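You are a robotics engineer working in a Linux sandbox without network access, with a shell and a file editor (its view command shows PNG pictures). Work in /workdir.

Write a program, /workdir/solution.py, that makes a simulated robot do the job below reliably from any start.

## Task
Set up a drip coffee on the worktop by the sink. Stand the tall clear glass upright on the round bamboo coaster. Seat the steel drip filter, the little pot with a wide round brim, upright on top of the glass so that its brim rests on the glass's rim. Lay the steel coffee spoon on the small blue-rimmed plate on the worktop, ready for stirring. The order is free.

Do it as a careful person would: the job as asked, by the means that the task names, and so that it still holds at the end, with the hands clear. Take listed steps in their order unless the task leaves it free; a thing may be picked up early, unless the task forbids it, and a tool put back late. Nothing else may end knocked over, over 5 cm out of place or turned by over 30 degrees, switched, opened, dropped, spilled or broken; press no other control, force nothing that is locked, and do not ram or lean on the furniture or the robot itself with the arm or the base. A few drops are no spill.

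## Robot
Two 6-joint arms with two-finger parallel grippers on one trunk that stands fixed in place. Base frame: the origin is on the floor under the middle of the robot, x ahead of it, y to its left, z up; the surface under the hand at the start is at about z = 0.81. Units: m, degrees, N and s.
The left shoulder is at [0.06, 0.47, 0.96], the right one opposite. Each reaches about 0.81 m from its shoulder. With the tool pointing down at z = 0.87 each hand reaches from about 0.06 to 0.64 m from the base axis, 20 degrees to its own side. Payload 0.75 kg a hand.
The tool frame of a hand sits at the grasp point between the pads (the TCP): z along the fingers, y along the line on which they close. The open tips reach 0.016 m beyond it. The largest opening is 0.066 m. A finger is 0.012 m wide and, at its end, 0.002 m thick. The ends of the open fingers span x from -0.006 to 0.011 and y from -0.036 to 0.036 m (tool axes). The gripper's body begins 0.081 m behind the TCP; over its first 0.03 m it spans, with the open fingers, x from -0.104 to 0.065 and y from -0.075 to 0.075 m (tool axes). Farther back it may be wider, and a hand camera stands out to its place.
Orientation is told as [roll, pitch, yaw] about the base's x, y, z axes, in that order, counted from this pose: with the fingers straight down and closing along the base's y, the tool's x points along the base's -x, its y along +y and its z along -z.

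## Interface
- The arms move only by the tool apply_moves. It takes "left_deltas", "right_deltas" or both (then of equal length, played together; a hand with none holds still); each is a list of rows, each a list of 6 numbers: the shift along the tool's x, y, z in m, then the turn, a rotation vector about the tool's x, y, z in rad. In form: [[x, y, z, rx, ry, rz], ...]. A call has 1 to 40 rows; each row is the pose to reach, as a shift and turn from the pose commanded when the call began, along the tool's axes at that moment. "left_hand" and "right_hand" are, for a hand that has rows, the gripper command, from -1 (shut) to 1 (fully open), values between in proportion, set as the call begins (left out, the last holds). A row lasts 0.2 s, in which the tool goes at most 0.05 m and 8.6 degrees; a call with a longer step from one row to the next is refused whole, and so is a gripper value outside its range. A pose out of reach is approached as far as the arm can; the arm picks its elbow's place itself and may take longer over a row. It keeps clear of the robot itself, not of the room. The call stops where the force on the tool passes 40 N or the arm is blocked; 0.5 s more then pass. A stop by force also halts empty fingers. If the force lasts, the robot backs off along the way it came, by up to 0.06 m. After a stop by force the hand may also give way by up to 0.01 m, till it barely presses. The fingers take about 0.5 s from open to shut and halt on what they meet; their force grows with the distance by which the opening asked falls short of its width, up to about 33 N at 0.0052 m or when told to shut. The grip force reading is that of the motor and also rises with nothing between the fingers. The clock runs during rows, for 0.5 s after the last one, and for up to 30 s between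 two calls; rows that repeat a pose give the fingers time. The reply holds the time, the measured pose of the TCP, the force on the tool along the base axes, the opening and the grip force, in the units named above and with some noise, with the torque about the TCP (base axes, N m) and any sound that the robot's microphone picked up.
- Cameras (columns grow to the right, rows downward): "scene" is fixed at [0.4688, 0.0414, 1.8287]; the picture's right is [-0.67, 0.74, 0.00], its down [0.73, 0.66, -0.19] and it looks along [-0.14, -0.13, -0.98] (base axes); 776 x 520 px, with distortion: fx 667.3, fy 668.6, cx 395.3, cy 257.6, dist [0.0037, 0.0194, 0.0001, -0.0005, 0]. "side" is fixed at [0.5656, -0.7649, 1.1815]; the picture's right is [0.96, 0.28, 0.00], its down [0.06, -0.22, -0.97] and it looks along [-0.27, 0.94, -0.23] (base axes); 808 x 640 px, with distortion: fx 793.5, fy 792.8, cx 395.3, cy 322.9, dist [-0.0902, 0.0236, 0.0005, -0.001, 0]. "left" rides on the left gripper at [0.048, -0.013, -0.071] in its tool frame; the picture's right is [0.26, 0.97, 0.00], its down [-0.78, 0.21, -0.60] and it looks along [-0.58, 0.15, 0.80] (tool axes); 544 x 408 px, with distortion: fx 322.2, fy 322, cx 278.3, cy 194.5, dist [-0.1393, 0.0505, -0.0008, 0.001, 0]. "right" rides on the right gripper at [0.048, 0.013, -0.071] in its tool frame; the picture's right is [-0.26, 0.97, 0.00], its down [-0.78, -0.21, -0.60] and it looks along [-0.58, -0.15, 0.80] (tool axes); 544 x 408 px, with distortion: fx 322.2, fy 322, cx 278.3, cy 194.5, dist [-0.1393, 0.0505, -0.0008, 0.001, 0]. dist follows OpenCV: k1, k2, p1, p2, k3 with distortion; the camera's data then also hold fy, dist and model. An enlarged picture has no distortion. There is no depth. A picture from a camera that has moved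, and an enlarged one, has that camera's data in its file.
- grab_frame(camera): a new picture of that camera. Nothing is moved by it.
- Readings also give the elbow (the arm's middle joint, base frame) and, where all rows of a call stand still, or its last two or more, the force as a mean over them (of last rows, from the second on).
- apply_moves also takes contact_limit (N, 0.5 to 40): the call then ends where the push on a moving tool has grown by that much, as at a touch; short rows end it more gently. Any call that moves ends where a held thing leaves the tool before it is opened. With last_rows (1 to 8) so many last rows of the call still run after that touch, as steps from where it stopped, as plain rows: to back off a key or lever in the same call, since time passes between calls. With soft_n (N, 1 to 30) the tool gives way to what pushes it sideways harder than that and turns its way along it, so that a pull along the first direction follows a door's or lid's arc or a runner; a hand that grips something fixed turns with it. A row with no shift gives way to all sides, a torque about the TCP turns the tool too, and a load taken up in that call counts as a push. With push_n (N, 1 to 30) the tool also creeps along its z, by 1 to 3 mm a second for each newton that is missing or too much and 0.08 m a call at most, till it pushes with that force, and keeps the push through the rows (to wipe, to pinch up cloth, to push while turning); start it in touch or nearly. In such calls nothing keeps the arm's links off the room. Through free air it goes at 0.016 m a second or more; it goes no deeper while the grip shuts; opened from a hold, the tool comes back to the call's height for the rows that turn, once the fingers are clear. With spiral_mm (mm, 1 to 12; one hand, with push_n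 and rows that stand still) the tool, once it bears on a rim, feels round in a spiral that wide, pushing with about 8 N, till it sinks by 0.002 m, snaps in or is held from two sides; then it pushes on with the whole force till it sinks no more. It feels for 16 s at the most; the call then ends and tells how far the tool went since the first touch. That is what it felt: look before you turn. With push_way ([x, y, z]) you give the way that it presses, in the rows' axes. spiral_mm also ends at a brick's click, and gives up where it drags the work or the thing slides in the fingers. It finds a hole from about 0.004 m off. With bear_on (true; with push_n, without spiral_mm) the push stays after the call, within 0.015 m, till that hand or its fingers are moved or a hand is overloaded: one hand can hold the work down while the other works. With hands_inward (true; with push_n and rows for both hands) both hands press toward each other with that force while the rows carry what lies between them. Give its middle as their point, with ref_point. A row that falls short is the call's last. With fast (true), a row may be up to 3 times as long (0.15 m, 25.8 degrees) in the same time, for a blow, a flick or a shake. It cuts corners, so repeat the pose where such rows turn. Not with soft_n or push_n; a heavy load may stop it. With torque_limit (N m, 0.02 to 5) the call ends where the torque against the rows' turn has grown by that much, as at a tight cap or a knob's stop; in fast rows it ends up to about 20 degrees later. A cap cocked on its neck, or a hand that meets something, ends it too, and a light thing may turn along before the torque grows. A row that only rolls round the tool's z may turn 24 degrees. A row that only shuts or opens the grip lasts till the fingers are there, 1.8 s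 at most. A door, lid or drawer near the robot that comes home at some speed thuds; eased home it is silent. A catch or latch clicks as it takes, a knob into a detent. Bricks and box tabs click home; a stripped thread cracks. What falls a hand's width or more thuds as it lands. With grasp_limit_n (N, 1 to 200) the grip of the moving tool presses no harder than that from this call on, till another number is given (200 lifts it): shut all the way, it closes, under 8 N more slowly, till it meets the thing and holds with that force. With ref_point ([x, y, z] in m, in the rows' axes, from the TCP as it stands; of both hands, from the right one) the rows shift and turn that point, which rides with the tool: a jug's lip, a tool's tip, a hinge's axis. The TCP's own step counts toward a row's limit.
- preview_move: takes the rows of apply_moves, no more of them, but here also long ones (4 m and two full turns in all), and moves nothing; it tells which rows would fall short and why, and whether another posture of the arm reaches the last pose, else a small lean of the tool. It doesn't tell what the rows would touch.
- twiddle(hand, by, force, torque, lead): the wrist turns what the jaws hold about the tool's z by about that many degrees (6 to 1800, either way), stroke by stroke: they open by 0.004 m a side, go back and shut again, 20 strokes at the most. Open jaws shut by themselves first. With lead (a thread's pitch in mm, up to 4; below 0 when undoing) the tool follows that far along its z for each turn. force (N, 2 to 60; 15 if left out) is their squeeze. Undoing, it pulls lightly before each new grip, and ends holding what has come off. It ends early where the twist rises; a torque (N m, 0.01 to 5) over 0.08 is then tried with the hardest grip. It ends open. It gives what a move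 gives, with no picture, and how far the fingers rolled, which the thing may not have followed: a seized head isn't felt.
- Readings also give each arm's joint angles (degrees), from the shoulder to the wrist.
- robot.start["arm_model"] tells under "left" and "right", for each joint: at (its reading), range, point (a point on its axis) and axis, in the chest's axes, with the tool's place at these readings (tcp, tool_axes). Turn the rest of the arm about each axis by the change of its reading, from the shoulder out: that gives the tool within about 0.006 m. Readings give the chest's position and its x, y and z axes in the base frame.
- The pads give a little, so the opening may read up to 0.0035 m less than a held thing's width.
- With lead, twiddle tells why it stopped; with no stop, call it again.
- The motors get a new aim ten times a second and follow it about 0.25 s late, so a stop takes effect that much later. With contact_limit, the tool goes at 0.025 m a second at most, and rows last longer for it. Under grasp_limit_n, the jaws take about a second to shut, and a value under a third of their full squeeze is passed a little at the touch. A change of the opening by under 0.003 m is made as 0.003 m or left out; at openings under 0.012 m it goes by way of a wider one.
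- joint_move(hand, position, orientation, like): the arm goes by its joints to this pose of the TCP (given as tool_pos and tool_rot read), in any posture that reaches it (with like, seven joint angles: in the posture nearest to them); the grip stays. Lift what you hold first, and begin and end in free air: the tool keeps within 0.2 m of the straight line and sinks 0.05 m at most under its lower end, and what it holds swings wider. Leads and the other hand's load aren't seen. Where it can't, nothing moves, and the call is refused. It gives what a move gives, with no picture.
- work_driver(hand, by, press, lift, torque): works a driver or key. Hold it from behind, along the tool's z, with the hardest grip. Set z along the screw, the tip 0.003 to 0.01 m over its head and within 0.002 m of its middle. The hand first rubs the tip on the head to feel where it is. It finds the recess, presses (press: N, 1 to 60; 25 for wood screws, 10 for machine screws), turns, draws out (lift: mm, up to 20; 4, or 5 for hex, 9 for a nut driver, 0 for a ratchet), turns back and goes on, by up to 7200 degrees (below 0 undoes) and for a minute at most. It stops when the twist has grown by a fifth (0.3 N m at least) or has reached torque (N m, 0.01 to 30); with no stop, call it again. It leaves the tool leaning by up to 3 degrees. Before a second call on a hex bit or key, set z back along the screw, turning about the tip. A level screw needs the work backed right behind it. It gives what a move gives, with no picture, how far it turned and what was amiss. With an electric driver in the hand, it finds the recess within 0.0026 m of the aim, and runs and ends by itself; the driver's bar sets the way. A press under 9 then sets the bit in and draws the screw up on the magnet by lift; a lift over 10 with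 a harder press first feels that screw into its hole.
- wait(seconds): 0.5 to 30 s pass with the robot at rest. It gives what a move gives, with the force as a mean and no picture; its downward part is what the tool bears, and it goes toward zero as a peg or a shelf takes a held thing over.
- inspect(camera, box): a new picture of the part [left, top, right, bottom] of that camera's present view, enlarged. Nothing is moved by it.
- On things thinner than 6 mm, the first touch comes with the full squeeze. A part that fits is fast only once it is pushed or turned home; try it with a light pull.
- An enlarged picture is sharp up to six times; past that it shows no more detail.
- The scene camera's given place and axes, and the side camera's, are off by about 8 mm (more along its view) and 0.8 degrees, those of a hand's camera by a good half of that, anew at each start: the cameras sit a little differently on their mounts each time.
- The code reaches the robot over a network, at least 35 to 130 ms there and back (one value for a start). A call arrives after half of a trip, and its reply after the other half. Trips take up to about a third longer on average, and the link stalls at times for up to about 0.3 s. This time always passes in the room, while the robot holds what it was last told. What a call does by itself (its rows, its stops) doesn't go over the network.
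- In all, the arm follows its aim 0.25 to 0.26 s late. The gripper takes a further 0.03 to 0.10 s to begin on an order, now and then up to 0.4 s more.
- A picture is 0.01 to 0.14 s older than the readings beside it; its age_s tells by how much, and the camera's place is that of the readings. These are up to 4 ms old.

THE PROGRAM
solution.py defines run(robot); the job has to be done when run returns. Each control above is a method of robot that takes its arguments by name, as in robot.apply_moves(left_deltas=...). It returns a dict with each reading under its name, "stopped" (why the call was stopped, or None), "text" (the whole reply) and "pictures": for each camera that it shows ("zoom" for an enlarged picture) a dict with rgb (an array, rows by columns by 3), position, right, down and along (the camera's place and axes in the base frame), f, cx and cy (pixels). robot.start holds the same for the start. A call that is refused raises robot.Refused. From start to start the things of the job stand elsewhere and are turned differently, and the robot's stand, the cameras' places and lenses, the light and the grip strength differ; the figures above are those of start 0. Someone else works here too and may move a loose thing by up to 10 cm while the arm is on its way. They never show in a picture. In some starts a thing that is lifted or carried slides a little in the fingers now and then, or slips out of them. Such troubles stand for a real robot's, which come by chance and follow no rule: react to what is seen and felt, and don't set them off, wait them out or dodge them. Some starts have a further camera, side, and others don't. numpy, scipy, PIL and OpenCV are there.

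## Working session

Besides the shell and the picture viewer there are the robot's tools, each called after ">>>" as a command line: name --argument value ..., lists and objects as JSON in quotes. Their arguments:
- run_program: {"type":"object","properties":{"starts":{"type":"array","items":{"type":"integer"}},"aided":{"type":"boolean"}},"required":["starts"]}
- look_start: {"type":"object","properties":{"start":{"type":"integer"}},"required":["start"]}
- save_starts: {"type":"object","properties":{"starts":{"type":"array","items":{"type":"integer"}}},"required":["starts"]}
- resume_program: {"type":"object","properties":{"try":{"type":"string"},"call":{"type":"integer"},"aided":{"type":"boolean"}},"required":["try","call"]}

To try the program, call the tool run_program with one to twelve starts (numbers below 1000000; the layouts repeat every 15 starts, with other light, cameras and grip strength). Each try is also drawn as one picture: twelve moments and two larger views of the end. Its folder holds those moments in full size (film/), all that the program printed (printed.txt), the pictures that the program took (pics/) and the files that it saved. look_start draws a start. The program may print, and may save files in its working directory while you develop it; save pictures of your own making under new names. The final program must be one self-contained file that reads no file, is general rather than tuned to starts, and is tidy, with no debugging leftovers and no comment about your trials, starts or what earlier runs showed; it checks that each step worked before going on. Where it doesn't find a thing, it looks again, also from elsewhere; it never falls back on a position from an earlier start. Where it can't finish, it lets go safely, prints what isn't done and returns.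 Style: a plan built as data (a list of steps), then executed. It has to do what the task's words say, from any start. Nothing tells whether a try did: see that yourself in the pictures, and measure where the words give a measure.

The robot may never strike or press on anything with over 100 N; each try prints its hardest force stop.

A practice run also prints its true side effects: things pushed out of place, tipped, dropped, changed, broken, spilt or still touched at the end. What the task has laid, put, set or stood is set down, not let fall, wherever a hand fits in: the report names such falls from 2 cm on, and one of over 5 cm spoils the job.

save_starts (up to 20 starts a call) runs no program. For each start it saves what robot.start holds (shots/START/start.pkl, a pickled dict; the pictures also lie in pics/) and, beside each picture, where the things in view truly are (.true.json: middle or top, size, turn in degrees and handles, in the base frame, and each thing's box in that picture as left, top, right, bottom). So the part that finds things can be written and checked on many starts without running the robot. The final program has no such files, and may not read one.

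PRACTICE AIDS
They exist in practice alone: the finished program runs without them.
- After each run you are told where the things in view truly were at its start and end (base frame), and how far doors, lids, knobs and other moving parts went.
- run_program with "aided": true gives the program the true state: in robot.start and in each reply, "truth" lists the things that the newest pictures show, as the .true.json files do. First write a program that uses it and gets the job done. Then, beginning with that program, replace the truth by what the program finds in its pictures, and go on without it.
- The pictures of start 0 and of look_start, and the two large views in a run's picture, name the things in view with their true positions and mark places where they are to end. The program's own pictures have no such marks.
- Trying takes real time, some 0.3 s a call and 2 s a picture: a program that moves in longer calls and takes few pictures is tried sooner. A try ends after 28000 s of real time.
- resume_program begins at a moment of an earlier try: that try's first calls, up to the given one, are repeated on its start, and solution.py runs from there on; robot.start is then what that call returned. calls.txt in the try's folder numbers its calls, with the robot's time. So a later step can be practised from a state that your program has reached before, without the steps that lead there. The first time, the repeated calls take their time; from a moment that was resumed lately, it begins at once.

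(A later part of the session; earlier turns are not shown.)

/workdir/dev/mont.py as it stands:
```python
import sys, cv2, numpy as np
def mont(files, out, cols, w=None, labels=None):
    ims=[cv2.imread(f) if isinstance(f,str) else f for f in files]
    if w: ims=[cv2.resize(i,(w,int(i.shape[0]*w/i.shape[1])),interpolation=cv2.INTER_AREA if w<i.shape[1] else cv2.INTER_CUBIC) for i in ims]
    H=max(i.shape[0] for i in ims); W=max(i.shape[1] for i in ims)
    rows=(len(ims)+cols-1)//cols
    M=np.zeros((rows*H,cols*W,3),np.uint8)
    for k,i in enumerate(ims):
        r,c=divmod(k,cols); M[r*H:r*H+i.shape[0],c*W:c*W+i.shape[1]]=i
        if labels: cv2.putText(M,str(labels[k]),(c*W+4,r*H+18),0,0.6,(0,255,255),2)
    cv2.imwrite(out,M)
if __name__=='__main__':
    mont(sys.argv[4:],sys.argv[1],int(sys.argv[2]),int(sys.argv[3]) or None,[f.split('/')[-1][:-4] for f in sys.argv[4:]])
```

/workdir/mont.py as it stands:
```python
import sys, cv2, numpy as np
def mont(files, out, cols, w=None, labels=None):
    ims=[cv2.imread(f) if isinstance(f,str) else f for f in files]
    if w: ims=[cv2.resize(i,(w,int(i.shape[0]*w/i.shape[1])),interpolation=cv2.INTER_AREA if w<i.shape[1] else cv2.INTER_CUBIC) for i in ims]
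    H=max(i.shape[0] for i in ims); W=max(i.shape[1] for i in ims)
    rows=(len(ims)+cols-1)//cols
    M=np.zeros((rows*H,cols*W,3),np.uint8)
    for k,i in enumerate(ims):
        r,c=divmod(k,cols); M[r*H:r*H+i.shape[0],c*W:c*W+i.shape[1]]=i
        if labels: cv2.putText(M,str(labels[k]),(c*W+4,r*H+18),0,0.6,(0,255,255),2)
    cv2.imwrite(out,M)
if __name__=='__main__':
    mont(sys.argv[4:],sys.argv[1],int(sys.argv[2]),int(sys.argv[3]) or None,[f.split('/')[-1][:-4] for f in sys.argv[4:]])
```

```bash
cd /workdir && sed -n 860,1200p solution.py
```

```text
class Job:
    EMPTY, LEAST_BITE, ATTEMPTS = 0.0008, 0.019, 12
    FOUND = {"plate": 0.3, "coaster": 0.2, "filter": 0.25, "glass": 0.15, "spoon": 0.4}
    SEEN = {"plate": 0.35, "coaster": 0.3, "filter": 0.3, "glass": 0.22, "spoon": 0.3}
    CENTRED = {"glass": 0.015, "filter": 0.009, "spoon": 0.035}

    def __init__(self, robot):
        self.robot = robot
        self.arms = [Arm(robot, side) for side in ("left", "right")]
        for arm in self.arms:
            arm.fit_mount(View(robot.start["pictures"][arm.side]))
        self.scene = View(robot.start["pictures"]["scene"])
        self.grain, self.relief = Grain(), None
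        self.things, self.laid, self.tries, self.tried = {}, {}, Counter(), defaultdict(list)
        self.load = self.hold = self.first_pinch = self.watcher = self.sight = None

    # ------------------------------------------------------------ looking

    def new_scene(self):
        return View(self.robot.grab_frame(camera="scene")["pictures"]["scene"]).placed(self.scene.pose)

    def enlarged(self, camera, view, things):
        """A new, enlarged picture of the part of a view that shows some things."""
        pixels = np.vstack([view.project(view.contour(name, pose)) for name, pose in things.items()])
        size = np.array(view.rgb.shape[1::-1])
        half = np.minimum(np.maximum(0.7 * np.ptp(pixels, axis=0), size / 10), size / 2)
        middle = np.clip((pixels.min(0) + pixels.max(0)) / 2, half, size - half)
        box = [int(value) for value in (*(middle - half), *(middle + half))]
        zoom = View(self.robot.inspect(camera=camera, box=box)["pictures"]["zoom"])
        return zoom.placed(view.pose @ np.linalg.inv(view.told) @ zoom.told)

    def idle(self):
        return [arm for arm in self.arms if self.load is None or arm is not self.load.arm]

    def park(self):
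        for arm in self.idle():
            if arm.miss(arm.home) > 0.05:
                arm.travel(arm.home)

    def calibrate(self):
        """Set the scene camera's height by the size of plate and coaster, and let each hand take its bearings."""
        self.park()
        self.scene, errors = self.new_scene(), []
        for name in ("plate", "coaster"):
            pose, confidence = find(self.scene, name)
            if confidence > self.FOUND[name]:
                view = self.enlarged("scene", self.scene, {name: pose})
                errors.append(view.fit(SHAPES[name], pose, [0.003, 0.003, 0.012, 0, 0, 0], draws=1200)[0][2, 3] - TOP)
        self.scene = self.scene.placed(lifted(self.scene.pose, -np.mean(errors or [0])))
        self.grain.learn(self.scene)
        for arm in self.arms:
            arm.travel(arm.lookouts[0])
            arm.look(self.grain)

    def outlooks(self):
        """One view of the worktop after another, each with the name of its camera."""
        yield "scene", self.scene
        yield "scene", self.new_scene()
        for arm in self.idle():
            for lookout in arm.lookouts:
                arm.travel(lookout)
                yield arm.side, arm.look(self.grain)
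            self.park()

    def search(self, name, others):
        """The pose of a thing that may be anywhere on the worktop but where the others are."""
        for camera, view in self.outlooks():
            pose, confidence = find(view.without(others), name)
            if confidence > self.FOUND[name]:
                pose, score = self.enlarged(camera, view, {name: pose}).fit_standing(name, pose, 0.002)
                if score > self.SEEN[name]:
                    self.park()
                    return pose
        print(f"The {name} is not to be seen.")
        return None

    def resting(self, step):
        """The pose of a step's thing if it lies about where it was to be set, else None."""
        name, pose = step.thing, self.laid[step.thing]
        view = self.enlarged("scene", self.scene, {name: pose, step.onto: self.things[step.onto]})
        pose, confidence = find_near(view, name, pose, SHAPES[step.onto].radius / 2)
        if name == "filter":
            pose, _ = view.fit(SHAPES[name], pose, [0.002, 0.002, 0, 0.03, 0.03, 0])
        return pose if confidence > min(self.FOUND[name], self.SEEN[name]) else None

    def survey(self, plan):
        """Find all things anew; those that were set on others are first looked for there."""
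        self.park()
        self.scene, found = self.new_scene(), {}
        for step in reversed(plan):
            if step.onto not in self.things:
                continue
            if step.thing not in found and step.thing in self.laid:
                pose = self.resting(step)
                if pose is not None:
                    found[step.thing] = pose
            if step.thing in found:
                found[step.onto] = self.things[step.onto]
        for name in SHAPES:
            pose = None if name in found else self.search(name, found)
            if pose is not None:
                found[name] = pose
        self.things = found
        self.grain.learn(self.scene.without(found))
        self.relief = Relief(self.scene, found)

    def goal(self, step):
        return frame(self.things[step.onto][:3, 3] + [0, 0, SEAT[step.thing]])

    def is_done(self, step):
        if step.thing not in self.things or step.onto not in self.things:
            return False
        pose = self.things[step.thing]
        return gap(pose, self.goal(step)) < self.CENTRED[step.thing] and lean_of(pose) < 2.5 * DEG

    def watch(self, name, expected, tolerance):
        """The pose of a standing thing as the watching hand sees it; if in sight, it must be about as expected."""
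        view = self.enlarged(self.watcher.side, self.sight, {name: expected})
        if self.load:
            view.cover(np.vstack([apply(backed(self.load.arm.tool(), back), hand_points()) for back in (0, 0.15)]))
            if view.sample(view.clear, view.contour(name, expected)[None]).mean() < 0.6:
                return expected
            view = view.without({self.load.name: self.held()})
        pose, score = view.fit_standing(name, expected, tolerance / 5)
        if score < 0.7 * self.SEEN[name] or gap(pose, expected) > tolerance:
            raise Setback(f"the {name} is not where it was seen")
        return pose

    def watch_load(self):
        """The pose of the held thing as the watching hand sees it, or None."""
        name = self.load.name
        view = self.enlarged(self.watcher.side, self.sight, {name: self.held()})
        heights = (0,) if name == "spoon" else (0, -0.01, 0.01, 0.02, 0.03)
        guesses = [lifted(self.held(), height) for height in heights]
        guesses += [self.swung((x, y, 0)) for x, y in itertools.product((-0.07, 0.07), repeat=2) if name == "glass"]
        spread = [0.003, 0.003, 0.003, 0.04, 0.04, 0] if name == "glass" else [0.002, 0.002, 0.002, 0.01, 0.01, 0]
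        fits = [view.fit(SHAPES[name], guess, spread, self.pinch(), draws=600) for guess in guesses]
        pose, score = max(fits, key=lambda fit: fit[1])
        return pose if score > self.SEEN[name] else None

    # ------------------------------------------------------------ handling

    def pick(self, name, grasp):
        arm, pose = grasp.arm, grasp.pick
        ready = backed(pose @ grasp.hold, BITE[name] + 0.05)
        arm.travel(arm.overhead(ready), JAWS[name])
        arm.look(self.grain)
        arm.glide([ready])
        for distance in (BITE[name] + 0.015, 0):
            view = arm.look(self.grain)
            pose, score = view.fit_standing(name, pose, 0.003)
            if score < self.SEEN[name]:
                raise Setback(f"the {name} is not where it was seen")
            if distance:
                arm.settle(backed(pose @ grasp.hold, distance), 0.003)
        if name == "spoon":
            arm.settle(backed(pose @ grasp.hold, 0.008), 0.002)
            arm.go_straight(pose @ grasp.hold, 0.006, touching=True)
        else:
            arm.go_straight(pose @ grasp.hold, 0.008)
            arm.settle(pose @ grasp.hold, 0.0025)
        self.load, self.hold = Load(name, arm, pose), grasp.hold
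        self.first_pinch = self.pinch()
        arm.grip(0)
        arm.go_straight(lifted(pose, CLEARANCE) @ grasp.hold, 0.008)
        self.check_hold()

    def held(self):
        return self.load.arm.tool() @ np.linalg.inv(self.hold)

    def pinch(self):
        """Where the fingertips are, in the frame of the held thing."""
        return apply(self.hold, Fingers.tip[None])[0]

    def bite(self):
        """How far the fingertips reach down from the top of the held thing."""
        return SHAPES[self.load.name].height - self.pinch()[2]

    def slid(self):
        """How far the held thing has slid toward the fingertips."""
        return self.pinch()[2] - self.first_pinch[2]

    def swung(self, turn):
        """The pose of the held thing if it had swung in the fingers."""
        return self.held() @ frame(self.pinch(), turn) @ frame(-self.pinch())

    def check_hold(self, seen=None):
        """See in the hand's camera how the thing sits in the fingers now.

        The watching hand may have `seen` it, which settles how far it has slid, and how the glass leans.
        A curved wall centres itself between flat fingers, so sideways each fit begins at the first pinch.
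        """
        name, arm, _ = self.load
        if arm.opening < self.EMPTY:
            raise Setback(f"the {name} is not in the fingers")
        if name != "spoon":
            self.hold = frame((self.first_pinch - self.pinch()) * [1, 0, 0]) @ self.hold
        view, guess = arm.look(self.grain), self.held()
        if name == "spoon":
            fits = [view.fit(SHAPES[name], guess, [0.004, 0.0005, 0.002, 0, 0.08, 0.02], self.pinch(), draws=600)]
        else:
            view, spread, fits = view.uncovered(), [0.003, 0.001, 0.003, 0.04, 0.06, 0], []
            bites = np.arange(0.005, self.bite() + self.slid() + 0.003, 0.007)
            slides = [0, *(self.bite() - bites)] if seen is None else [0]
            if seen is not None and name == "glass":
                guess, spread[3:5] = self.swung(np.cross([0, 0, 1], seen[:3, 2] @ guess[:3, :3])), [0.005, 0.005]
            if seen is not None and abs(seen[2, 3] - guess[2, 3]) > 0.007:
                guess = lifted(guess, seen[2, 3] - guess[2, 3])
            for slide in slides:
                pose, score = view.fit(Pinched(SHAPES[name]), guess @ frame((0, 0, -slide)), spread,
                                       self.pinch() + [0, 0, slide], draws=600)
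                fits.append((pose, score - 0.02 * (slide != 0)))
        pose, score = max(fits, key=lambda fit: fit[1])
        self.hold = np.linalg.inv(pose if score > self.SEEN[name] else guess) @ arm.tool()

    def check_bite(self):
        """A load that has slid far toward the fingertips is to be set down where there is room, and taken anew."""
        name, pose = self.load.name, self.held()
        loose = name != "spoon" and self.bite() < self.LEAST_BITE and self.slid() > 0.01
        if loose and pose[2, 3] < TOP + 0.05 and self.relief.is_free(pose, SHAPES[name].radius):
            self.load = self.load._replace(origin=frame((*pose[:2, 3], TOP)))
            raise Setback(f"the {name} is sliding out of the fingers")

    def carry(self, place):
        """Take the load to just above a place, with a look at it every hand's width."""
        name, arm, _ = self.load
        route = choose_route(arm, name, self.hold, self.held(), place, self.relief)
        length = np.linalg.norm(np.diff(route[:, :3, 3], axis=0), axis=1).sum()
        for leg in np.array_split(route, int(length / 0.14) + 1):
            self.check_bite()
            arm.glide(between(arm.tool(), leg[0] @ self.hold) + list(leg[1:] @ self.hold), 0.018)
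            self.check_hold()

    def align(self, place):
        """Bring the load just over its place; returns that place as the carrying hand has to aim at it.

        Across its line of sight the watching hand knows best where the load is; along it, the carrying hand.
        """
        arm, aim = self.load.arm, place
        for above in (0.013, 0.009):
            arm.settle(lifted(aim, above) @ self.hold, 0.002)
            seen = self.watch_load()
            self.check_hold(seen)
            if seen is not None:
                error, sight = self.held()[:3, 3] - seen[:3, 3], seen[:3, 3] - self.sight.pose[:3, 3]
                aim = frame(error - 0.75 * (error @ sight) / (sight @ sight) * sight) @ place
        return aim

    def lower(self, place):
        """Lower the load onto its place; one that seems to have slid goes on down till it is felt to bear."""
        arm, doubt = self.load.arm, self.slid() if self.slid() > 0.008 else 0
        if gap(self.held(), place) > 0.0015:
            arm.settle(lifted(place, 0.008) @ self.hold, 0.0015)
        for depth in np.arange(0.001, 0.005 + doubt, 0.003):
            arm.go_straight(lifted(place, -depth) @ self.hold, 0.005, touching=True)
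            sunk = place[2, 3] - self.held()[2, 3]
            if sunk > doubt - 0.0015 or depth - sunk > 0.0045:
                break

    def release(self):
        name, arm, _ = self.load
        arm.grip(JAWS[name])
        self.load = None
        arm.go_straight(backed(arm.tool(), BITE[name] + 0.03), 0.012)

    def put_back(self):
        """Set the load down where it was taken from."""
        origin = self.load.origin
        for _ in range(3):
            with suppress(Setback):
                self.check_hold()
                if gap(self.held(), origin) > 0.015:
                    self.carry(origin)
                self.lower(frame((*self.held()[:2, 3], origin[2, 3]), (0, 0, yaw_of(self.held()))))
                break
        self.release()

    def perform(self, step):
        name, tried = step.thing, self.tried[step]
        self.relief.furnish(self.things, but=name)
        grasp = choose_grasp(self.arms, name, self.things[name], self.goal(step), self.relief, tried)
        arm, self.watcher = grasp.arm, self.arms[grasp.arm is self.arms[0]]
        route = choose_route(arm, name, grasp.hold, grasp.pick, grasp.place, self.relief) @ grasp.hold
        busy = arm.skeleton(np.concatenate([route, lifted(route[[0, -1]], 0.12)]))
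        post = choose_post(self.watcher, grasp.place[:3, 3] + [0, 0, 0.02], busy, self.relief, tried)
        tried += [grasp.pick @ grasp.hold, post]
        self.watcher.travel(post)
        self.sight = self.watcher.look(self.grain)
        target = self.things[step.onto] = self.watch(step.onto, self.things[step.onto], 0.018)
        place = self.goal(step) @ about("z", yaw_of(grasp.place))
        self.pick(name, grasp)
        self.laid[name] = place
        self.watch(step.onto, target, 0.009)
        self.carry(place)
        self.watch(step.onto, target, 0.009)
        self.lower(self.align(place))
        self.release()

    def next_step(self, plan):
        """Of the steps that are open and can be begun, the one that has been tried least."""
        open_steps = [step for step in plan if not self.is_done(step)]
        unplaced = {step.thing for step in open_steps}
        covered = {step.onto for step in plan if step not in open_steps}
        ready = [step for step in open_steps if {step.thing, step.onto} <= set(self.things)
                 and step.onto not in unplaced and step.thing not in covered]
        return min(ready, key=lambda step: self.tries[step] // 2, default=None)

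    def advance(self, plan, may_begin):
        """Free the hands, look at the worktop and do one more step; False where none is begun."""
        if self.load:
            self.put_back()
        if self.relief is None:
            self.calibrate()
        self.survey(plan)
        step = self.next_step(plan)
        if step is None or not may_begin:
            return False
        self.tries[step] += 1
        self.perform(step)
        return True

    def execute(self, plan):
        for attempt in range(self.ATTEMPTS + 3):
            try:
                if not self.advance(plan, attempt < self.ATTEMPTS):
                    break
            except (Setback, self.robot.Refused) as setback:
                print("Setback:", setback)
        for step in plan:
            print(f"{step.thing} on the {step.onto}:", "done" if self.is_done(step) else "NOT done")


def run(robot):
    Job(robot).execute(PLAN)
```

>>> run_program --starts '[20000,20101,20202,20303,20404,20505,20606,20707,20808,20909,21010,21111]'

```text
start 20000: the program ran to its end; ended at 312 s after 168 calls; force stops 0; side effects: none; picture: runs/021_start20000/film.png
truly, at the start (base frame, m): tall glass middle [0.56, -0.09, 0.868], turned 39.0 degrees; bamboo coaster middle [0.356, -0.105, 0.813], turned -171.0 degrees; drip coffee filter middle [0.398, 0.07, 0.843], turned -104.0 degrees; coffee spoon middle [0.473, 0.252, 0.815], turned 37.0 degrees; small plate middle [0.604, 0.055, 0.821], turned 1.0 degrees; muddy lime middle [0.42, -0.219, 0.828], turned -90.0 degrees; muddy lime middle [0.47, -0.159, 0.829], turned -90.0 degrees
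truly, at the end (base frame, m): tall glass middle [0.359, -0.106, 0.874], turned 39.0 degrees; bamboo coaster middle [0.356, -0.105, 0.813], turned -171.0 degrees; drip coffee filter middle [0.362, -0.106, 0.96], turned -129.0 degrees; coffee spoon middle [0.602, 0.052, 0.834], turned -40.0 degrees; small plate middle [0.604, 0.055, 0.821], turned 1.0 degrees; dish brush middle [0.45, 0.5, 0.83], turned -90.0 degrees; muddy lime middle [0.42, -0.219, 0.828], turned -90.0 degrees
truly, parts that move: top window-side drawer slides from 0 (shut) to 360 (open) mm: -0 at the start, -0 to -0 on the way, -0 at the end
Setback: the glass is not where it was seen
Setback: the left arm stopped in row 7 (left hand): the held thing left the tool; the commanded pose is now the measured one
glass on the coaster: done
spoon on the plate: done
filter on the glass: done

start 20101: the program ran to its end; ended at 218 s after 123 calls; force stops 0; side effects: none; picture: runs/021_start20101/film.png
truly, at the start (base frame, m): tall glass middle [0.59, -0.158, 0.868], turned -54.0 degrees; bamboo coaster middle [0.31, -0.094, 0.813], turned -38.0 degrees; drip coffee filter middle [0.337, 0.073, 0.843], turned -130.0 degrees; coffee spoon middle [0.478, 0.217, 0.815], turned -2.0 degrees; small plate middle [0.531, 0.08, 0.821], turned 48.0 degrees; muddy lime middle [0.42, -0.151, 0.829], turned -90.0 degrees; sink tap spout middle [0.692, -0.862, 1.154], turned to 0.0 degrees (shut 0.0, open 60.0); muddy lime middle [0.37, -0.211, 0.828], turned -90.0 degrees; bag of lemons middle [0.744, -0.598, 1.236], turned -90.0 degrees
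truly, at the end (base frame, m): tall glass middle [0.31, -0.096, 0.874], turned -53.0 degrees; bamboo coaster middle [0.31, -0.094, 0.813], turned -38.0 degrees; drip coffee filter middle [0.31, -0.095, 0.96], turned -132.0 degrees; coffee spoon middle [0.513, 0.087, 0.83], turned -38.0 degrees; small plate middle [0.531, 0.08, 0.821], turned 48.0 degrees; dish brush middle [0.4, 0.5, 0.83], turned -90.0 degrees; wiping cloth middle [0.49, 0.801, 0.816], its own corners [[0.371, 0.836, 0.813], [0.372, 0.832, 0.82], [0.589, 0.868, 0.819], [0.588, 0.873, 0.813]], 53% lying open; muddy lime middle [0.37, -0.211, 0.828], turned -90.0 degrees
truly, parts that move: sink tap spout turns from 0 (shut) to 60 (open) degrees: 0 at the start, 0 to 0 on the way, 0 at the end; tomato ketchup bottle flip lid turns from 0 (shut) to 150 (open) degrees: -0 at the start, -0 to -0 on the way, -0 at the end; soap pump slides from 0 (shut) to 14 (open) mm: -0 at the start, -0 to -0 on the way, -0 at the end; top window-side drawer slides from 0 (shut) to 360 (open) mm: -0 at the start, -0 to -0 on the way, -0 at the end
glass on the coaster: done
spoon on the plate: done
filter on the glass: done

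start 20202: the program ran to its end; ended at 215 s after 124 calls; force stops 0; side effects: none; picture: runs/021_start20202/film.png
truly, at the start (base frame, m): tall glass middle [0.537, -0.031, 0.868], turned -116.0 degrees; bamboo coaster middle [0.297, -0.045, 0.813], turned 94.0 degrees; drip coffee filter middle [0.331, 0.111, 0.843], turned -100.0 degrees; coffee spoon middle [0.307, 0.31, 0.815], turned 120.0 degrees; small plate middle [0.553, 0.166, 0.821], turned 102.0 degrees; dish brush middle [0.4, 0.45, 0.83], turned -90.0 degrees; bag of lemons middle [0.744, -0.648, 1.236], turned -90.0 degrees; soap pump middle [0.756, -0.56, 0.965], slid to -0.0 (shut 0.0, open 0.014); opened fish sauce bottle cap middle [0.72, 0.26, 1.004], turned -90.0 degrees; sink tap spout middle [0.692, -0.912, 1.154], turned to 0.0 degrees (shut 0.0, open 60.0); rice bowl middle [0.44, -0.572, 0.656], turned -90.0 degrees; bag of chayote middle [0.745, -0.47, 1.234], turned -90.0 degrees; small plate middle [0.46, -0.73, 0.639], turned -90.0 degrees
truly, at the end (base frame, m): tall glass middle [0.298, -0.046, 0.874], turned -122.0 degrees; bamboo coaster middle [0.297, -0.045, 0.813], turned 94.0 degrees; drip coffee filter middle [0.299, -0.037, 0.96], turned -133.0 degrees; coffee spoon middle [0.569, 0.152, 0.83], turned 148.0 degrees; small plate middle [0.553, 0.166, 0.821], turned 102.0 degrees; dish brush middle [0.4, 0.45, 0.83], turned -90.0 degrees; wiping cloth middle [0.49, 0.751, 0.816], its own corners [[0.371, 0.786, 0.813], [0.372, 0.782, 0.82], [0.589, 0.818, 0.819], [0.588, 0.822, 0.813]], 53% lying open; flask cup middle [0.73, 0.59, 1.042], turned -90.0 degrees; tomato ketchup bottle flip lid middle [0.73, 0.485, 1.01], turned to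 -0.0 degrees (shut 0.0, open 150.0)
truly, parts that move: soap pump slides from 0 (shut) to 14 (open) mm: -0 at the start, -0 to -0 on the way, -0 at the end; sink tap spout turns from 0 (shut) to 60 (open) degrees: 0 at the start, 0 to 0 on the way, 0 at the end; top window-side drawer slides from 0 (shut) to 360 (open) mm: -0 at the start, -0 to -0 on the way, -0 at the end; basin cupboard right door turns from 0 (shut) to 100 (open) degrees: 0 at the start, 0 to 0 on the way, 0 at the end; tomato ketchup bottle flip lid turns from 0 (shut) to 150 (open) degrees: -0 at the start, -0 to -0 on the way, -0 at the end
glass on the coaster: done
spoon on the plate: done
filter on the glass: done

start 20303: the program ran to its end; ended at 219 s after 124 calls; force stops 0; side effects: none; picture: runs/021_start20303/film.png
truly, at the start (base frame, m): tall glass middle [0.546, -0.168, 0.868], turned -32.0 degrees; bamboo coaster middle [0.316, -0.155, 0.813], turned -8.0 degrees; drip coffee filter middle [0.315, 0.025, 0.843], turned 55.0 degrees; coffee spoon middle [0.415, 0.206, 0.815], turned -36.0 degrees; small plate middle [0.564, 0.011, 0.821], turned 158.0 degrees; muddy lime middle [0.37, -0.283, 0.828], turned -90.0 degrees; muddy lime middle [0.42, -0.223, 0.829], turned -90.0 degrees; dish brush middle [0.4, 0.45, 0.83], turned -90.0 degrees
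truly, at the end (base frame, m): tall glass middle [0.316, -0.158, 0.874], turned -35.0 degrees; bamboo coaster middle [0.316, -0.155, 0.813], turned -8.0 degrees; drip coffee filter middle [0.319, -0.159, 0.96], turned 40.0 degrees; coffee spoon middle [0.561, 0.006, 0.835], turned -39.0 degrees; small plate middle [0.564, 0.011, 0.821], turned 158.0 degrees; dish brush middle [0.4, 0.45, 0.83], turned -90.0 degrees; muddy lime middle [0.37, -0.283, 0.828], turned -90.0 degrees; wiping cloth middle [0.49, 0.751, 0.816], its own corners [[0.371, 0.786, 0.813], [0.372, 0.782, 0.82], [0.589, 0.818, 0.819], [0.588, 0.823, 0.813]], 53% lying open; flask cup middle [0.73, 0.59, 1.042], turned -90.0 degrees; tomato ketchup bottle flip lid middle [0.73, 0.485, 1.01], turned to -0.0 degrees (shut 0.0, open 150.0); muddy lime middle [0.42, -0.223, 0.829], turned -90.0 degrees
truly, parts that move: tomato ketchup bottle flip lid turns from 0 (shut) to 150 (open) degrees: -0 at the start, -0 to -0 on the way, -0 at the end; top window-side drawer slides from 0 (shut) to 360 (open) mm: -0 at the start, -0 to -0 on the way, -0 at the end
glass on the coaster: done
spoon on the plate: done
filter on the glass: done

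start 20404: the program ran to its end; ended at 239 s after 133 calls; force stops 0; side effects: none; picture: runs/021_start20404/film.png
truly, at the start (base frame, m): tall glass middle [0.541, -0.125, 0.868], turned 8.0 degrees; bamboo coaster middle [0.3, -0.086, 0.813], turned -139.0 degrees; drip coffee filter middle [0.353, 0.058, 0.843], turned -160.0 degrees; coffee spoon middle [0.339, 0.228, 0.815], turned -58.0 degrees; small plate middle [0.533, 0.056, 0.821], turned -147.0 degrees; muddy lime middle [0.37, -0.192, 0.828], turned -90.0 degrees; muddy lime middle [0.42, -0.132, 0.829], turned -90.0 degrees; dish brush middle [0.4, 0.5, 0.83], turned -90.0 degrees; opened fish sauce bottle cap middle [0.72, 0.31, 1.004], turned -90.0 degrees
truly, at the end (base frame, m): tall glass middle [0.303, -0.087, 0.874], turned -1.0 degrees; bamboo coaster middle [0.3, -0.086, 0.813], turned -140.0 degrees; drip coffee filter middle [0.304, -0.087, 0.96], turned -153.0 degrees; coffee spoon middle [0.518, 0.066, 0.83], turned -37.0 degrees; small plate middle [0.533, 0.056, 0.821], turned -147.0 degrees; dish brush middle [0.4, 0.5, 0.83], turned -90.0 degrees; wiping cloth middle [0.49, 0.801, 0.816], its own corners [[0.371, 0.836, 0.813], [0.372, 0.832, 0.82], [0.589, 0.868, 0.819], [0.588, 0.873, 0.813]], 53% lying open; muddy lime middle [0.37, -0.192, 0.828], turned -90.0 degrees; tomato ketchup bottle flip lid middle [0.73, 0.535, 1.01], turned to -0.0 degrees (shut 0.0, open 150.0); flask cup middle [0.73, 0.64, 1.042], turned -90.0 degrees
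truly, parts that move: tomato ketchup bottle flip lid turns from 0 (shut) to 150 (open) degrees: -0 at the start, -0 to -0 on the way, -0 at the end; top window-side drawer slides from 0 (shut) to 360 (open) mm: -0 at the start, -0 to -0 on the way, -0 at the end
glass on the coaster: done
spoon on the plate: done
filter on the glass: done

start 20505: the program ran to its end; ended at 266 s after 149 calls; force stops 0; side effects: none; picture: runs/021_start20505/film.png
truly, at the start (base frame, m): tall glass middle [0.57, -0.18, 0.868], turned 31.0 degrees; bamboo coaster middle [0.308, -0.092, 0.813], turned 112.0 degrees; drip coffee filter middle [0.293, 0.041, 0.843], turned -162.0 degrees; coffee spoon middle [0.419, 0.2, 0.815], turned 148.0 degrees; small plate middle [0.505, -0.006, 0.821], turned -4.0 degrees; muddy lime middle [0.391, -0.24, 0.829], turned -90.0 degrees; muddy lime middle [0.341, -0.3, 0.828], turned -90.0 degrees
truly, at the end (base frame, m): tall glass middle [0.31, -0.093, 0.874], turned 30.0 degrees; bamboo coaster middle [0.308, -0.092, 0.813], turned 112.0 degrees; drip coffee filter middle [0.311, -0.094, 0.96], turned -150.0 degrees; coffee spoon middle [0.496, -0.007, 0.835], turned 131.0 degrees; small plate middle [0.505, -0.006, 0.821], turned -4.0 degrees; dish brush middle [0.4, 0.5, 0.83], turned -90.0 degrees; muddy lime middle [0.341, -0.3, 0.828], turned -90.0 degrees; muddy lime middle [0.391, -0.24, 0.829], turned -90.0 degrees; wiping cloth middle [0.49, 0.801, 0.816], its own corners [[0.371, 0.836, 0.813], [0.372, 0.832, 0.82], [0.589, 0.868, 0.819], [0.588, 0.872, 0.813]], 53% lying open; tomato ketchup bottle flip lid middle [0.73, 0.535, 1.01], turned to -0.0 degrees (shut 0.0, open 150.0)
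truly, parts that move: tomato ketchup bottle flip lid turns from 0 (shut) to 150 (open) degrees: -0 at the start, -0 to -0 on the way, -0 at the end; soap pump slides from 0 (shut) to 14 (open) mm: -0 at the start, -0 to -0 on the way, -0 at the end; top window-side drawer slides from 0 (shut) to 360 (open) mm: -0 at the start, -0 to -0 on the way, -0 at the end
Setback: the glass is not where it was seen
glass on the coaster: done
spoon on the plate: done
filter on the glass: done

start 20606: the program ran to its end; ended at 233 s after 133 calls; force stops 0; side effects: none; picture: runs/021_start20606/film.png
truly, at the start (base frame, m): tall glass middle [0.55, -0.212, 0.868], turned -162.0 degrees; bamboo coaster middle [0.312, -0.139, 0.813], turned -57.0 degrees; drip coffee filter middle [0.36, 0.04, 0.843], turned 170.0 degrees; coffee spoon middle [0.47, 0.151, 0.815], turned -5.0 degrees; small plate middle [0.529, -0.018, 0.821], turned -1.0 degrees; muddy lime middle [0.37, -0.278, 0.828], turned -90.0 degrees; muddy lime middle [0.42, -0.218, 0.829], turned -90.0 degrees; dish brush middle [0.4, 0.45, 0.83], turned -90.0 degrees
truly, at the end (base frame, m): tall glass middle [0.311, -0.141, 0.874], turned 172.0 degrees; bamboo coaster middle [0.312, -0.139, 0.813], turned -57.0 degrees; drip coffee filter middle [0.313, -0.142, 0.96], turned 153.0 degrees; coffee spoon middle [0.527, -0.024, 0.835], turned -49.0 degrees; small plate middle [0.529, -0.018, 0.821], turned -2.0 degrees; dish brush middle [0.4, 0.45, 0.83], turned -90.0 degrees; muddy lime middle [0.37, -0.278, 0.828], turned -90.0 degrees; wiping cloth middle [0.49, 0.751, 0.816], its own corners [[0.371, 0.786, 0.813], [0.372, 0.782, 0.82], [0.589, 0.818, 0.819],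 [0.588, 0.822, 0.813]], 53% lying open; muddy lime middle [0.42, -0.218, 0.829], turned -90.0 degrees; flask cup middle [0.73, 0.59, 1.042], turned -90.0 degrees; tomato ketchup bottle flip lid middle [0.73, 0.485, 1.01], turned to -0.0 degrees (shut 0.0, open 150.0); bag of chayote middle [0.745, -0.47, 1.234], turned -90.0 degrees
truly, parts that move: tomato ketchup bottle flip lid turns from 0 (shut) to 150 (open) degrees: -0 at the start, -0 to -0 on the way, -0 at the end; soap pump slides from 0 (shut) to 14 (open) mm: -0 at the start, -0 to -0 on the way, -0 at the end; top window-side drawer slides from 0 (shut) to 360 (open) mm: -0 at the start, -0 to -0 on the way, -0 at the end
glass on the coaster: done
spoon on the plate: done
filter on the glass: done

start 20707: the program ran to its end; ended at 292 s after 159 calls; force stops 0; side effects: none; picture: runs/021_start20707/film.png
truly, at the start (base frame, m): tall glass middle [0.586, -0.175, 0.868], turned -122.0 degrees; bamboo coaster middle [0.3, -0.198, 0.813], turned 73.0 degrees; drip coffee filter middle [0.346, -0.016, 0.843], turned 126.0 degrees; coffee spoon middle [0.324, 0.18, 0.815], turned 72.0 degrees; small plate middle [0.561, 0.001, 0.821], turned -76.0 degrees; muddy lime middle [0.37, -0.29, 0.828], turned -90.0 degrees; muddy lime middle [0.42, -0.23, 0.829], turned -90.0 degrees; dish brush middle [0.4, 0.4, 0.83], turned -90.0 degrees
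truly, at the end (base frame, m): tall glass middle [0.298, -0.2, 0.874], turned -113.0 degrees; bamboo coaster middle [0.3, -0.198, 0.813], turned 73.0 degrees; drip coffee filter middle [0.3, -0.2, 0.96], turned 97.0 degrees; coffee spoon middle [0.56, -0.003, 0.835], turned -51.0 degrees; small plate middle [0.561, 0.001, 0.821], turned -76.0 degrees; dish brush middle [0.4, 0.4, 0.83], turned -90.0 degrees; muddy lime middle [0.37, -0.29, 0.828], turned -90.0 degrees; wiping cloth middle [0.49, 0.701, 0.816], its own corners [[0.371, 0.736, 0.813], [0.372, 0.732, 0.82], [0.589, 0.768, 0.819], [0.588, 0.773, 0.813]], 53% lying open; muddy lime middle [0.42, -0.23, 0.829], turned -90.0 degrees
truly, parts that move: top window-side drawer slides from 0 (shut) to 360 (open) mm: -0 at the start, -0 to -0 on the way, -0 at the end
Setback: the left arm stopped in row 10 (left hand): the held thing left the tool; the commanded pose is now the measured one
glass on the coaster: done
spoon on the plate: done
filter on the glass: done

start 20808: the program ran to its end; ended at 236 s after 123 calls; force stops 0; side effects: none; picture: runs/021_start20808/film.png
truly, at the start (base frame, m): tall glass middle [0.474, -0.216, 0.868], turned 23.0 degrees; bamboo coaster middle [0.319, -0.107, 0.813], turned -92.0 degrees; drip coffee filter middle [0.341, 0.113, 0.843], turned -83.0 degrees; coffee spoon middle [0.469, 0.217, 0.815], turned -77.0 degrees; small plate middle [0.569, 0.01, 0.821], turned -3.0 degrees; muddy lime middle [0.391, -0.24, 0.829], turned -90.0 degrees; muddy lime middle [0.341, -0.3, 0.828], turned -90.0 degrees; white tub middle [0.726, -0.32, 0.875], turned -90.0 degrees; bag of chayote middle [0.745, -0.42, 1.234], turned -90.0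 degrees
truly, at the end (base frame, m): tall glass middle [0.319, -0.108, 0.874], turned 45.0 degrees; bamboo coaster middle [0.319, -0.107, 0.813], turned -92.0 degrees; drip coffee filter middle [0.319, -0.109, 0.96], turned -127.0 degrees; coffee spoon middle [0.566, 0.005, 0.835], turned -30.0 degrees; small plate middle [0.569, 0.01, 0.821], turned -3.0 degrees; dish brush middle [0.4, 0.5, 0.83], turned -90.0 degrees; muddy lime middle [0.341, -0.3, 0.828], turned -90.0 degrees; muddy lime middle [0.391, -0.24, 0.829], turned -90.0 degrees; wiping cloth middle [0.49, 0.801, 0.816], its own corners [[0.371, 0.836, 0.813], [0.372, 0.832, 0.82], [0.589, 0.868, 0.819], [0.588, 0.872, 0.813]], 53% lying open
truly, parts that move: top window-side drawer slides from 0 (shut) to 360 (open) mm: -0 at the start, -0 to -0 on the way, -0 at the end; soap pump slides from 0 (shut) to 14 (open) mm: -0 at the start, -0 to -0 on the way, -0 at the end; tomato ketchup bottle flip lid turns from 0 (shut) to 150 (open) degrees: -0 at the start, -0 to -0 on the way, -0 at the end
glass on the coaster: done
spoon on the plate: done
filter on the glass: done

start 20909: the program ran to its end; ended at 278 s after 152 calls; force stops 0; side effects: none; picture: runs/021_start20909/film.png
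truly, at the start (base frame, m): tall glass middle [0.549, -0.032, 0.868], turned 56.0 degrees; bamboo coaster middle [0.32, 0.037, 0.813], turned -7.0 degrees; drip coffee filter middle [0.298, 0.149, 0.843], turned -91.0 degrees; coffee spoon middle [0.41, 0.161, 0.815], turned -85.0 degrees; small plate middle [0.573, 0.261, 0.821], turned -72.0 degrees; sink tap spout middle [0.692, -0.862, 1.154], turned to 0.0 degrees (shut 0.0, open 60.0); bag of lemons middle [0.744, -0.598, 1.236], turned -90.0 degrees; muddy lime middle [0.42, -0.091, 0.829], turned -90.0 degrees; soap pump middle [0.756, -0.51, 0.965], slid to -0.0 (shut 0.0, open 0.014); dish brush middle [0.4, 0.5, 0.83], turned -90.0 degrees; small plate middle [0.46, -0.68, 0.639], turned -90.0 degrees; rice bowl middle [0.44, -0.522, 0.656], turned -90.0 degrees
truly, at the end (base frame, m): tall glass middle [0.321, 0.036, 0.874], turned 43.0 degrees; bamboo coaster middle [0.32, 0.037, 0.813], turned -7.0 degrees; drip coffee filter middle [0.32, 0.034, 0.96], turned -119.0 degrees; coffee spoon middle [0.582, 0.248, 0.83], turned 140.0 degrees; small plate middle [0.573, 0.261, 0.821], turned -72.0 degrees; dish brush middle [0.4, 0.5, 0.83], turned -90.0 degrees
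truly, parts that move: sink tap spout turns from 0 (shut) to 60 (open) degrees: 0 at the start, 0 to 0 on the way, 0 at the end; soap pump slides from 0 (shut) to 14 (open) mm: -0 at the start, -0 to -0 on the way, -0 at the end; tomato ketchup bottle flip lid turns from 0 (shut) to 150 (open) degrees: -0 at the start, -0 to -0 on the way, -0 at the end; top window-side drawer slides from 0 (shut) to 360 (open) mm: -0 at the start, -0 to -0 on the way, -0 at the end
Setback: the spoon is not in the fingers
glass on the coaster: done
spoon on the plate: done
filter on the glass: done

start 21010: the program ran to its end; ended at 260 s after 147 calls; force stops 0; side effects: none; picture: runs/021_start21010/film.png
truly, at the start (base frame, m): tall glass middle [0.55, -0.146, 0.868], turned 135.0 degrees; bamboo coaster middle [0.33, -0.097, 0.813], turned 170.0 degrees; drip coffee filter middle [0.353, 0.039, 0.843], turned 94.0 degrees; coffee spoon middle [0.397, 0.171, 0.815], turned 180.0 degrees; small plate middle [0.536, 0.02, 0.821], turned -83.0 degrees; muddy lime middle [0.42, -0.209, 0.829], turned -90.0 degrees; sink tap spout middle [0.692, -0.862, 1.154], turned to 0.0 degrees (shut 0.0, open 60.0); muddy lime middle [0.37, -0.269, 0.828], turned -90.0 degrees
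truly, at the end (base frame, m): tall glass middle [0.329, -0.091, 0.874], turned 121.0 degrees; bamboo coaster middle [0.33, -0.097, 0.813], turned 170.0 degrees; drip coffee filter middle [0.332, -0.094, 0.96], turned 99.0 degrees; coffee spoon middle [0.536, 0.018, 0.835], turned 141.0 degrees; small plate middle [0.539, 0.017, 0.821], turned -83.0 degrees; dish brush middle [0.4, 0.5, 0.83], turned -90.0 degrees; muddy lime middle [0.37, -0.269, 0.828], turned -90.0 degrees; bag of lemons middle [0.744, -0.598, 1.236], turned -90.0 degrees; mung bean jar lid middle [0.71, 0.43, 0.915], turned -90.0 degrees; muddy lime middle [0.42, -0.209, 0.829], turned -90.0 degrees
truly, parts that move: sink tap spout turns from 0 (shut) to 60 (open) degrees: 0 at the start, 0 to 0 on the way, 0 at the end; tomato ketchup bottle flip lid turns from 0 (shut) to 150 (open) degrees: -0 at the start, -0 to -0 on the way, -0 at the end; soap pump slides from 0 (shut) to 14 (open) mm: -0 at the start, -0 to -0 on the way, -0 at the end; top window-side drawer slides from 0 (shut) to 360 (open) mm: -0 at the start, -0 to -0 on the way, -0 at the end
Setback: the glass is not where it was seen
glass on the coaster: done
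spoon on the plate: done
filter on the glass: done

start 21111: the program ran to its end; ended at 229 s after 128 calls; force stops 0; side effects: none; picture: runs/021_start21111/film.png
truly, at the start (base frame, m): tall glass middle [0.569, -0.167, 0.868], turned 154.0 degrees; bamboo coaster middle [0.347, -0.027, 0.813], turned -86.0 degrees; drip coffee filter middle [0.302, 0.098, 0.843], turned 70.0 degrees; coffee spoon middle [0.308, 0.249, 0.815], turned -106.0 degrees; small plate middle [0.522, 0.231, 0.821], turned -1.0 degrees; sink tap spout middle [0.692, -0.862, 1.154], turned to 0.0 degrees (shut 0.0, open 60.0); muddy lime middle [0.42, -0.147, 0.829], turned -90.0 degrees; bag of lemons middle [0.744, -0.598, 1.236], turned -90.0 degrees; muddy lime middle [0.37, -0.207, 0.828], turned -90.0 degrees; small plate middle [0.46, -0.68, 0.639], turned -90.0 degrees
truly, at the end (base frame, m): tall glass middle [0.346, -0.027, 0.874], turned 175.0 degrees; bamboo coaster middle [0.347, -0.026, 0.813], turned -86.0 degrees; drip coffee filter middle [0.347, -0.026, 0.96], turned 41.0 degrees; coffee spoon middle [0.522, 0.229, 0.835], turned -60.0 degrees; small plate middle [0.522, 0.231, 0.821], turned -1.0 degrees; dish brush middle [0.4, 0.5, 0.83], turned -90.0 degrees; muddy lime middle [0.37, -0.207, 0.828], turned -90.0 degrees
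truly, parts that move: sink tap spout turns from 0 (shut) to 60 (open) degrees: 0 at the start, 0 to 0 on the way, 0 at the end; tomato ketchup bottle flip lid turns from 0 (shut) to 150 (open) degrees: -0 at the start, -0 to -0 on the way, -0 at the end; top window-side drawer slides from 0 (shut) to 360 (open) mm: -0 at the start, -0 to -0 on the way, -0 at the end; soap pump slides from 0 (shut) to 14 (open) mm: -0 at the start, -0 to -0 on the way, -0 at the end
glass on the coaster: done
spoon on the plate: done
filter on the glass: done
```

```bash
cd /workdir && cat dev/ends.py; python3 dev/ends.py 021; ls runs/021_start20202 runs/021_start20202/film; tail -30 runs/021_start20202/calls.txt
```

```text
import sys,glob; sys.path.insert(0,'/workdir/dev')
from mont import mont
import cv2
F=[];L=[]
for d in sorted(glob.glob(f'/workdir/runs/{sys.argv[1]}_start*')):
    z=sorted(glob.glob(d+'/pics/*_zoom.png'))[-2:]
    for f in z:
        F.append(cv2.resize(cv2.imread(f),(300,200),interpolation=cv2.INTER_AREA)); L.append(d.split('start')[1])
mont(F,f'/workdir/v/ends{sys.argv[1]}.png',6,None,L)
runs/021_start20202:
calls.txt
film
film.png
pics
printed.txt
solution.py

runs/021_start20202/film:
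00_0s.png
01_16s.png
02_30s.png
03_48s.png
04_68s.png
05_89s.png
06_95s.png
07_119s.png
08_148s.png
09_171s.png
10_202s.png
11_215s.png
95 168.3 s grab_frame
96 170.8 s apply_moves
97 170.9 s grab_frame
98 173.0 s apply_moves
99 173.0 s grab_frame
100 176.7 s apply_moves
101 178.4 s apply_moves
102 179.8 s apply_moves
103 179.8 s grab_frame
104 181.0 s inspect
105 183.8 s apply_moves
106 183.9 s grab_frame
107 188.7 s apply_moves
108 188.7 s grab_frame
109 189.8 s inspect
110 191.1 s apply_moves
111 191.2 s inspect
112 192.1 s grab_frame
113 193.7 s apply_moves
114 193.7 s inspect
115 194.4 s grab_frame
116 196.4 s apply_moves
117 197.6 s apply_moves
118 199.3 s apply_moves
119 201.7 s apply_moves
120 208.2 s apply_moves
121 214.2 s apply_moves
122 214.2 s grab_frame
123 214.3 s inspect
124 214.9 s inspect
```

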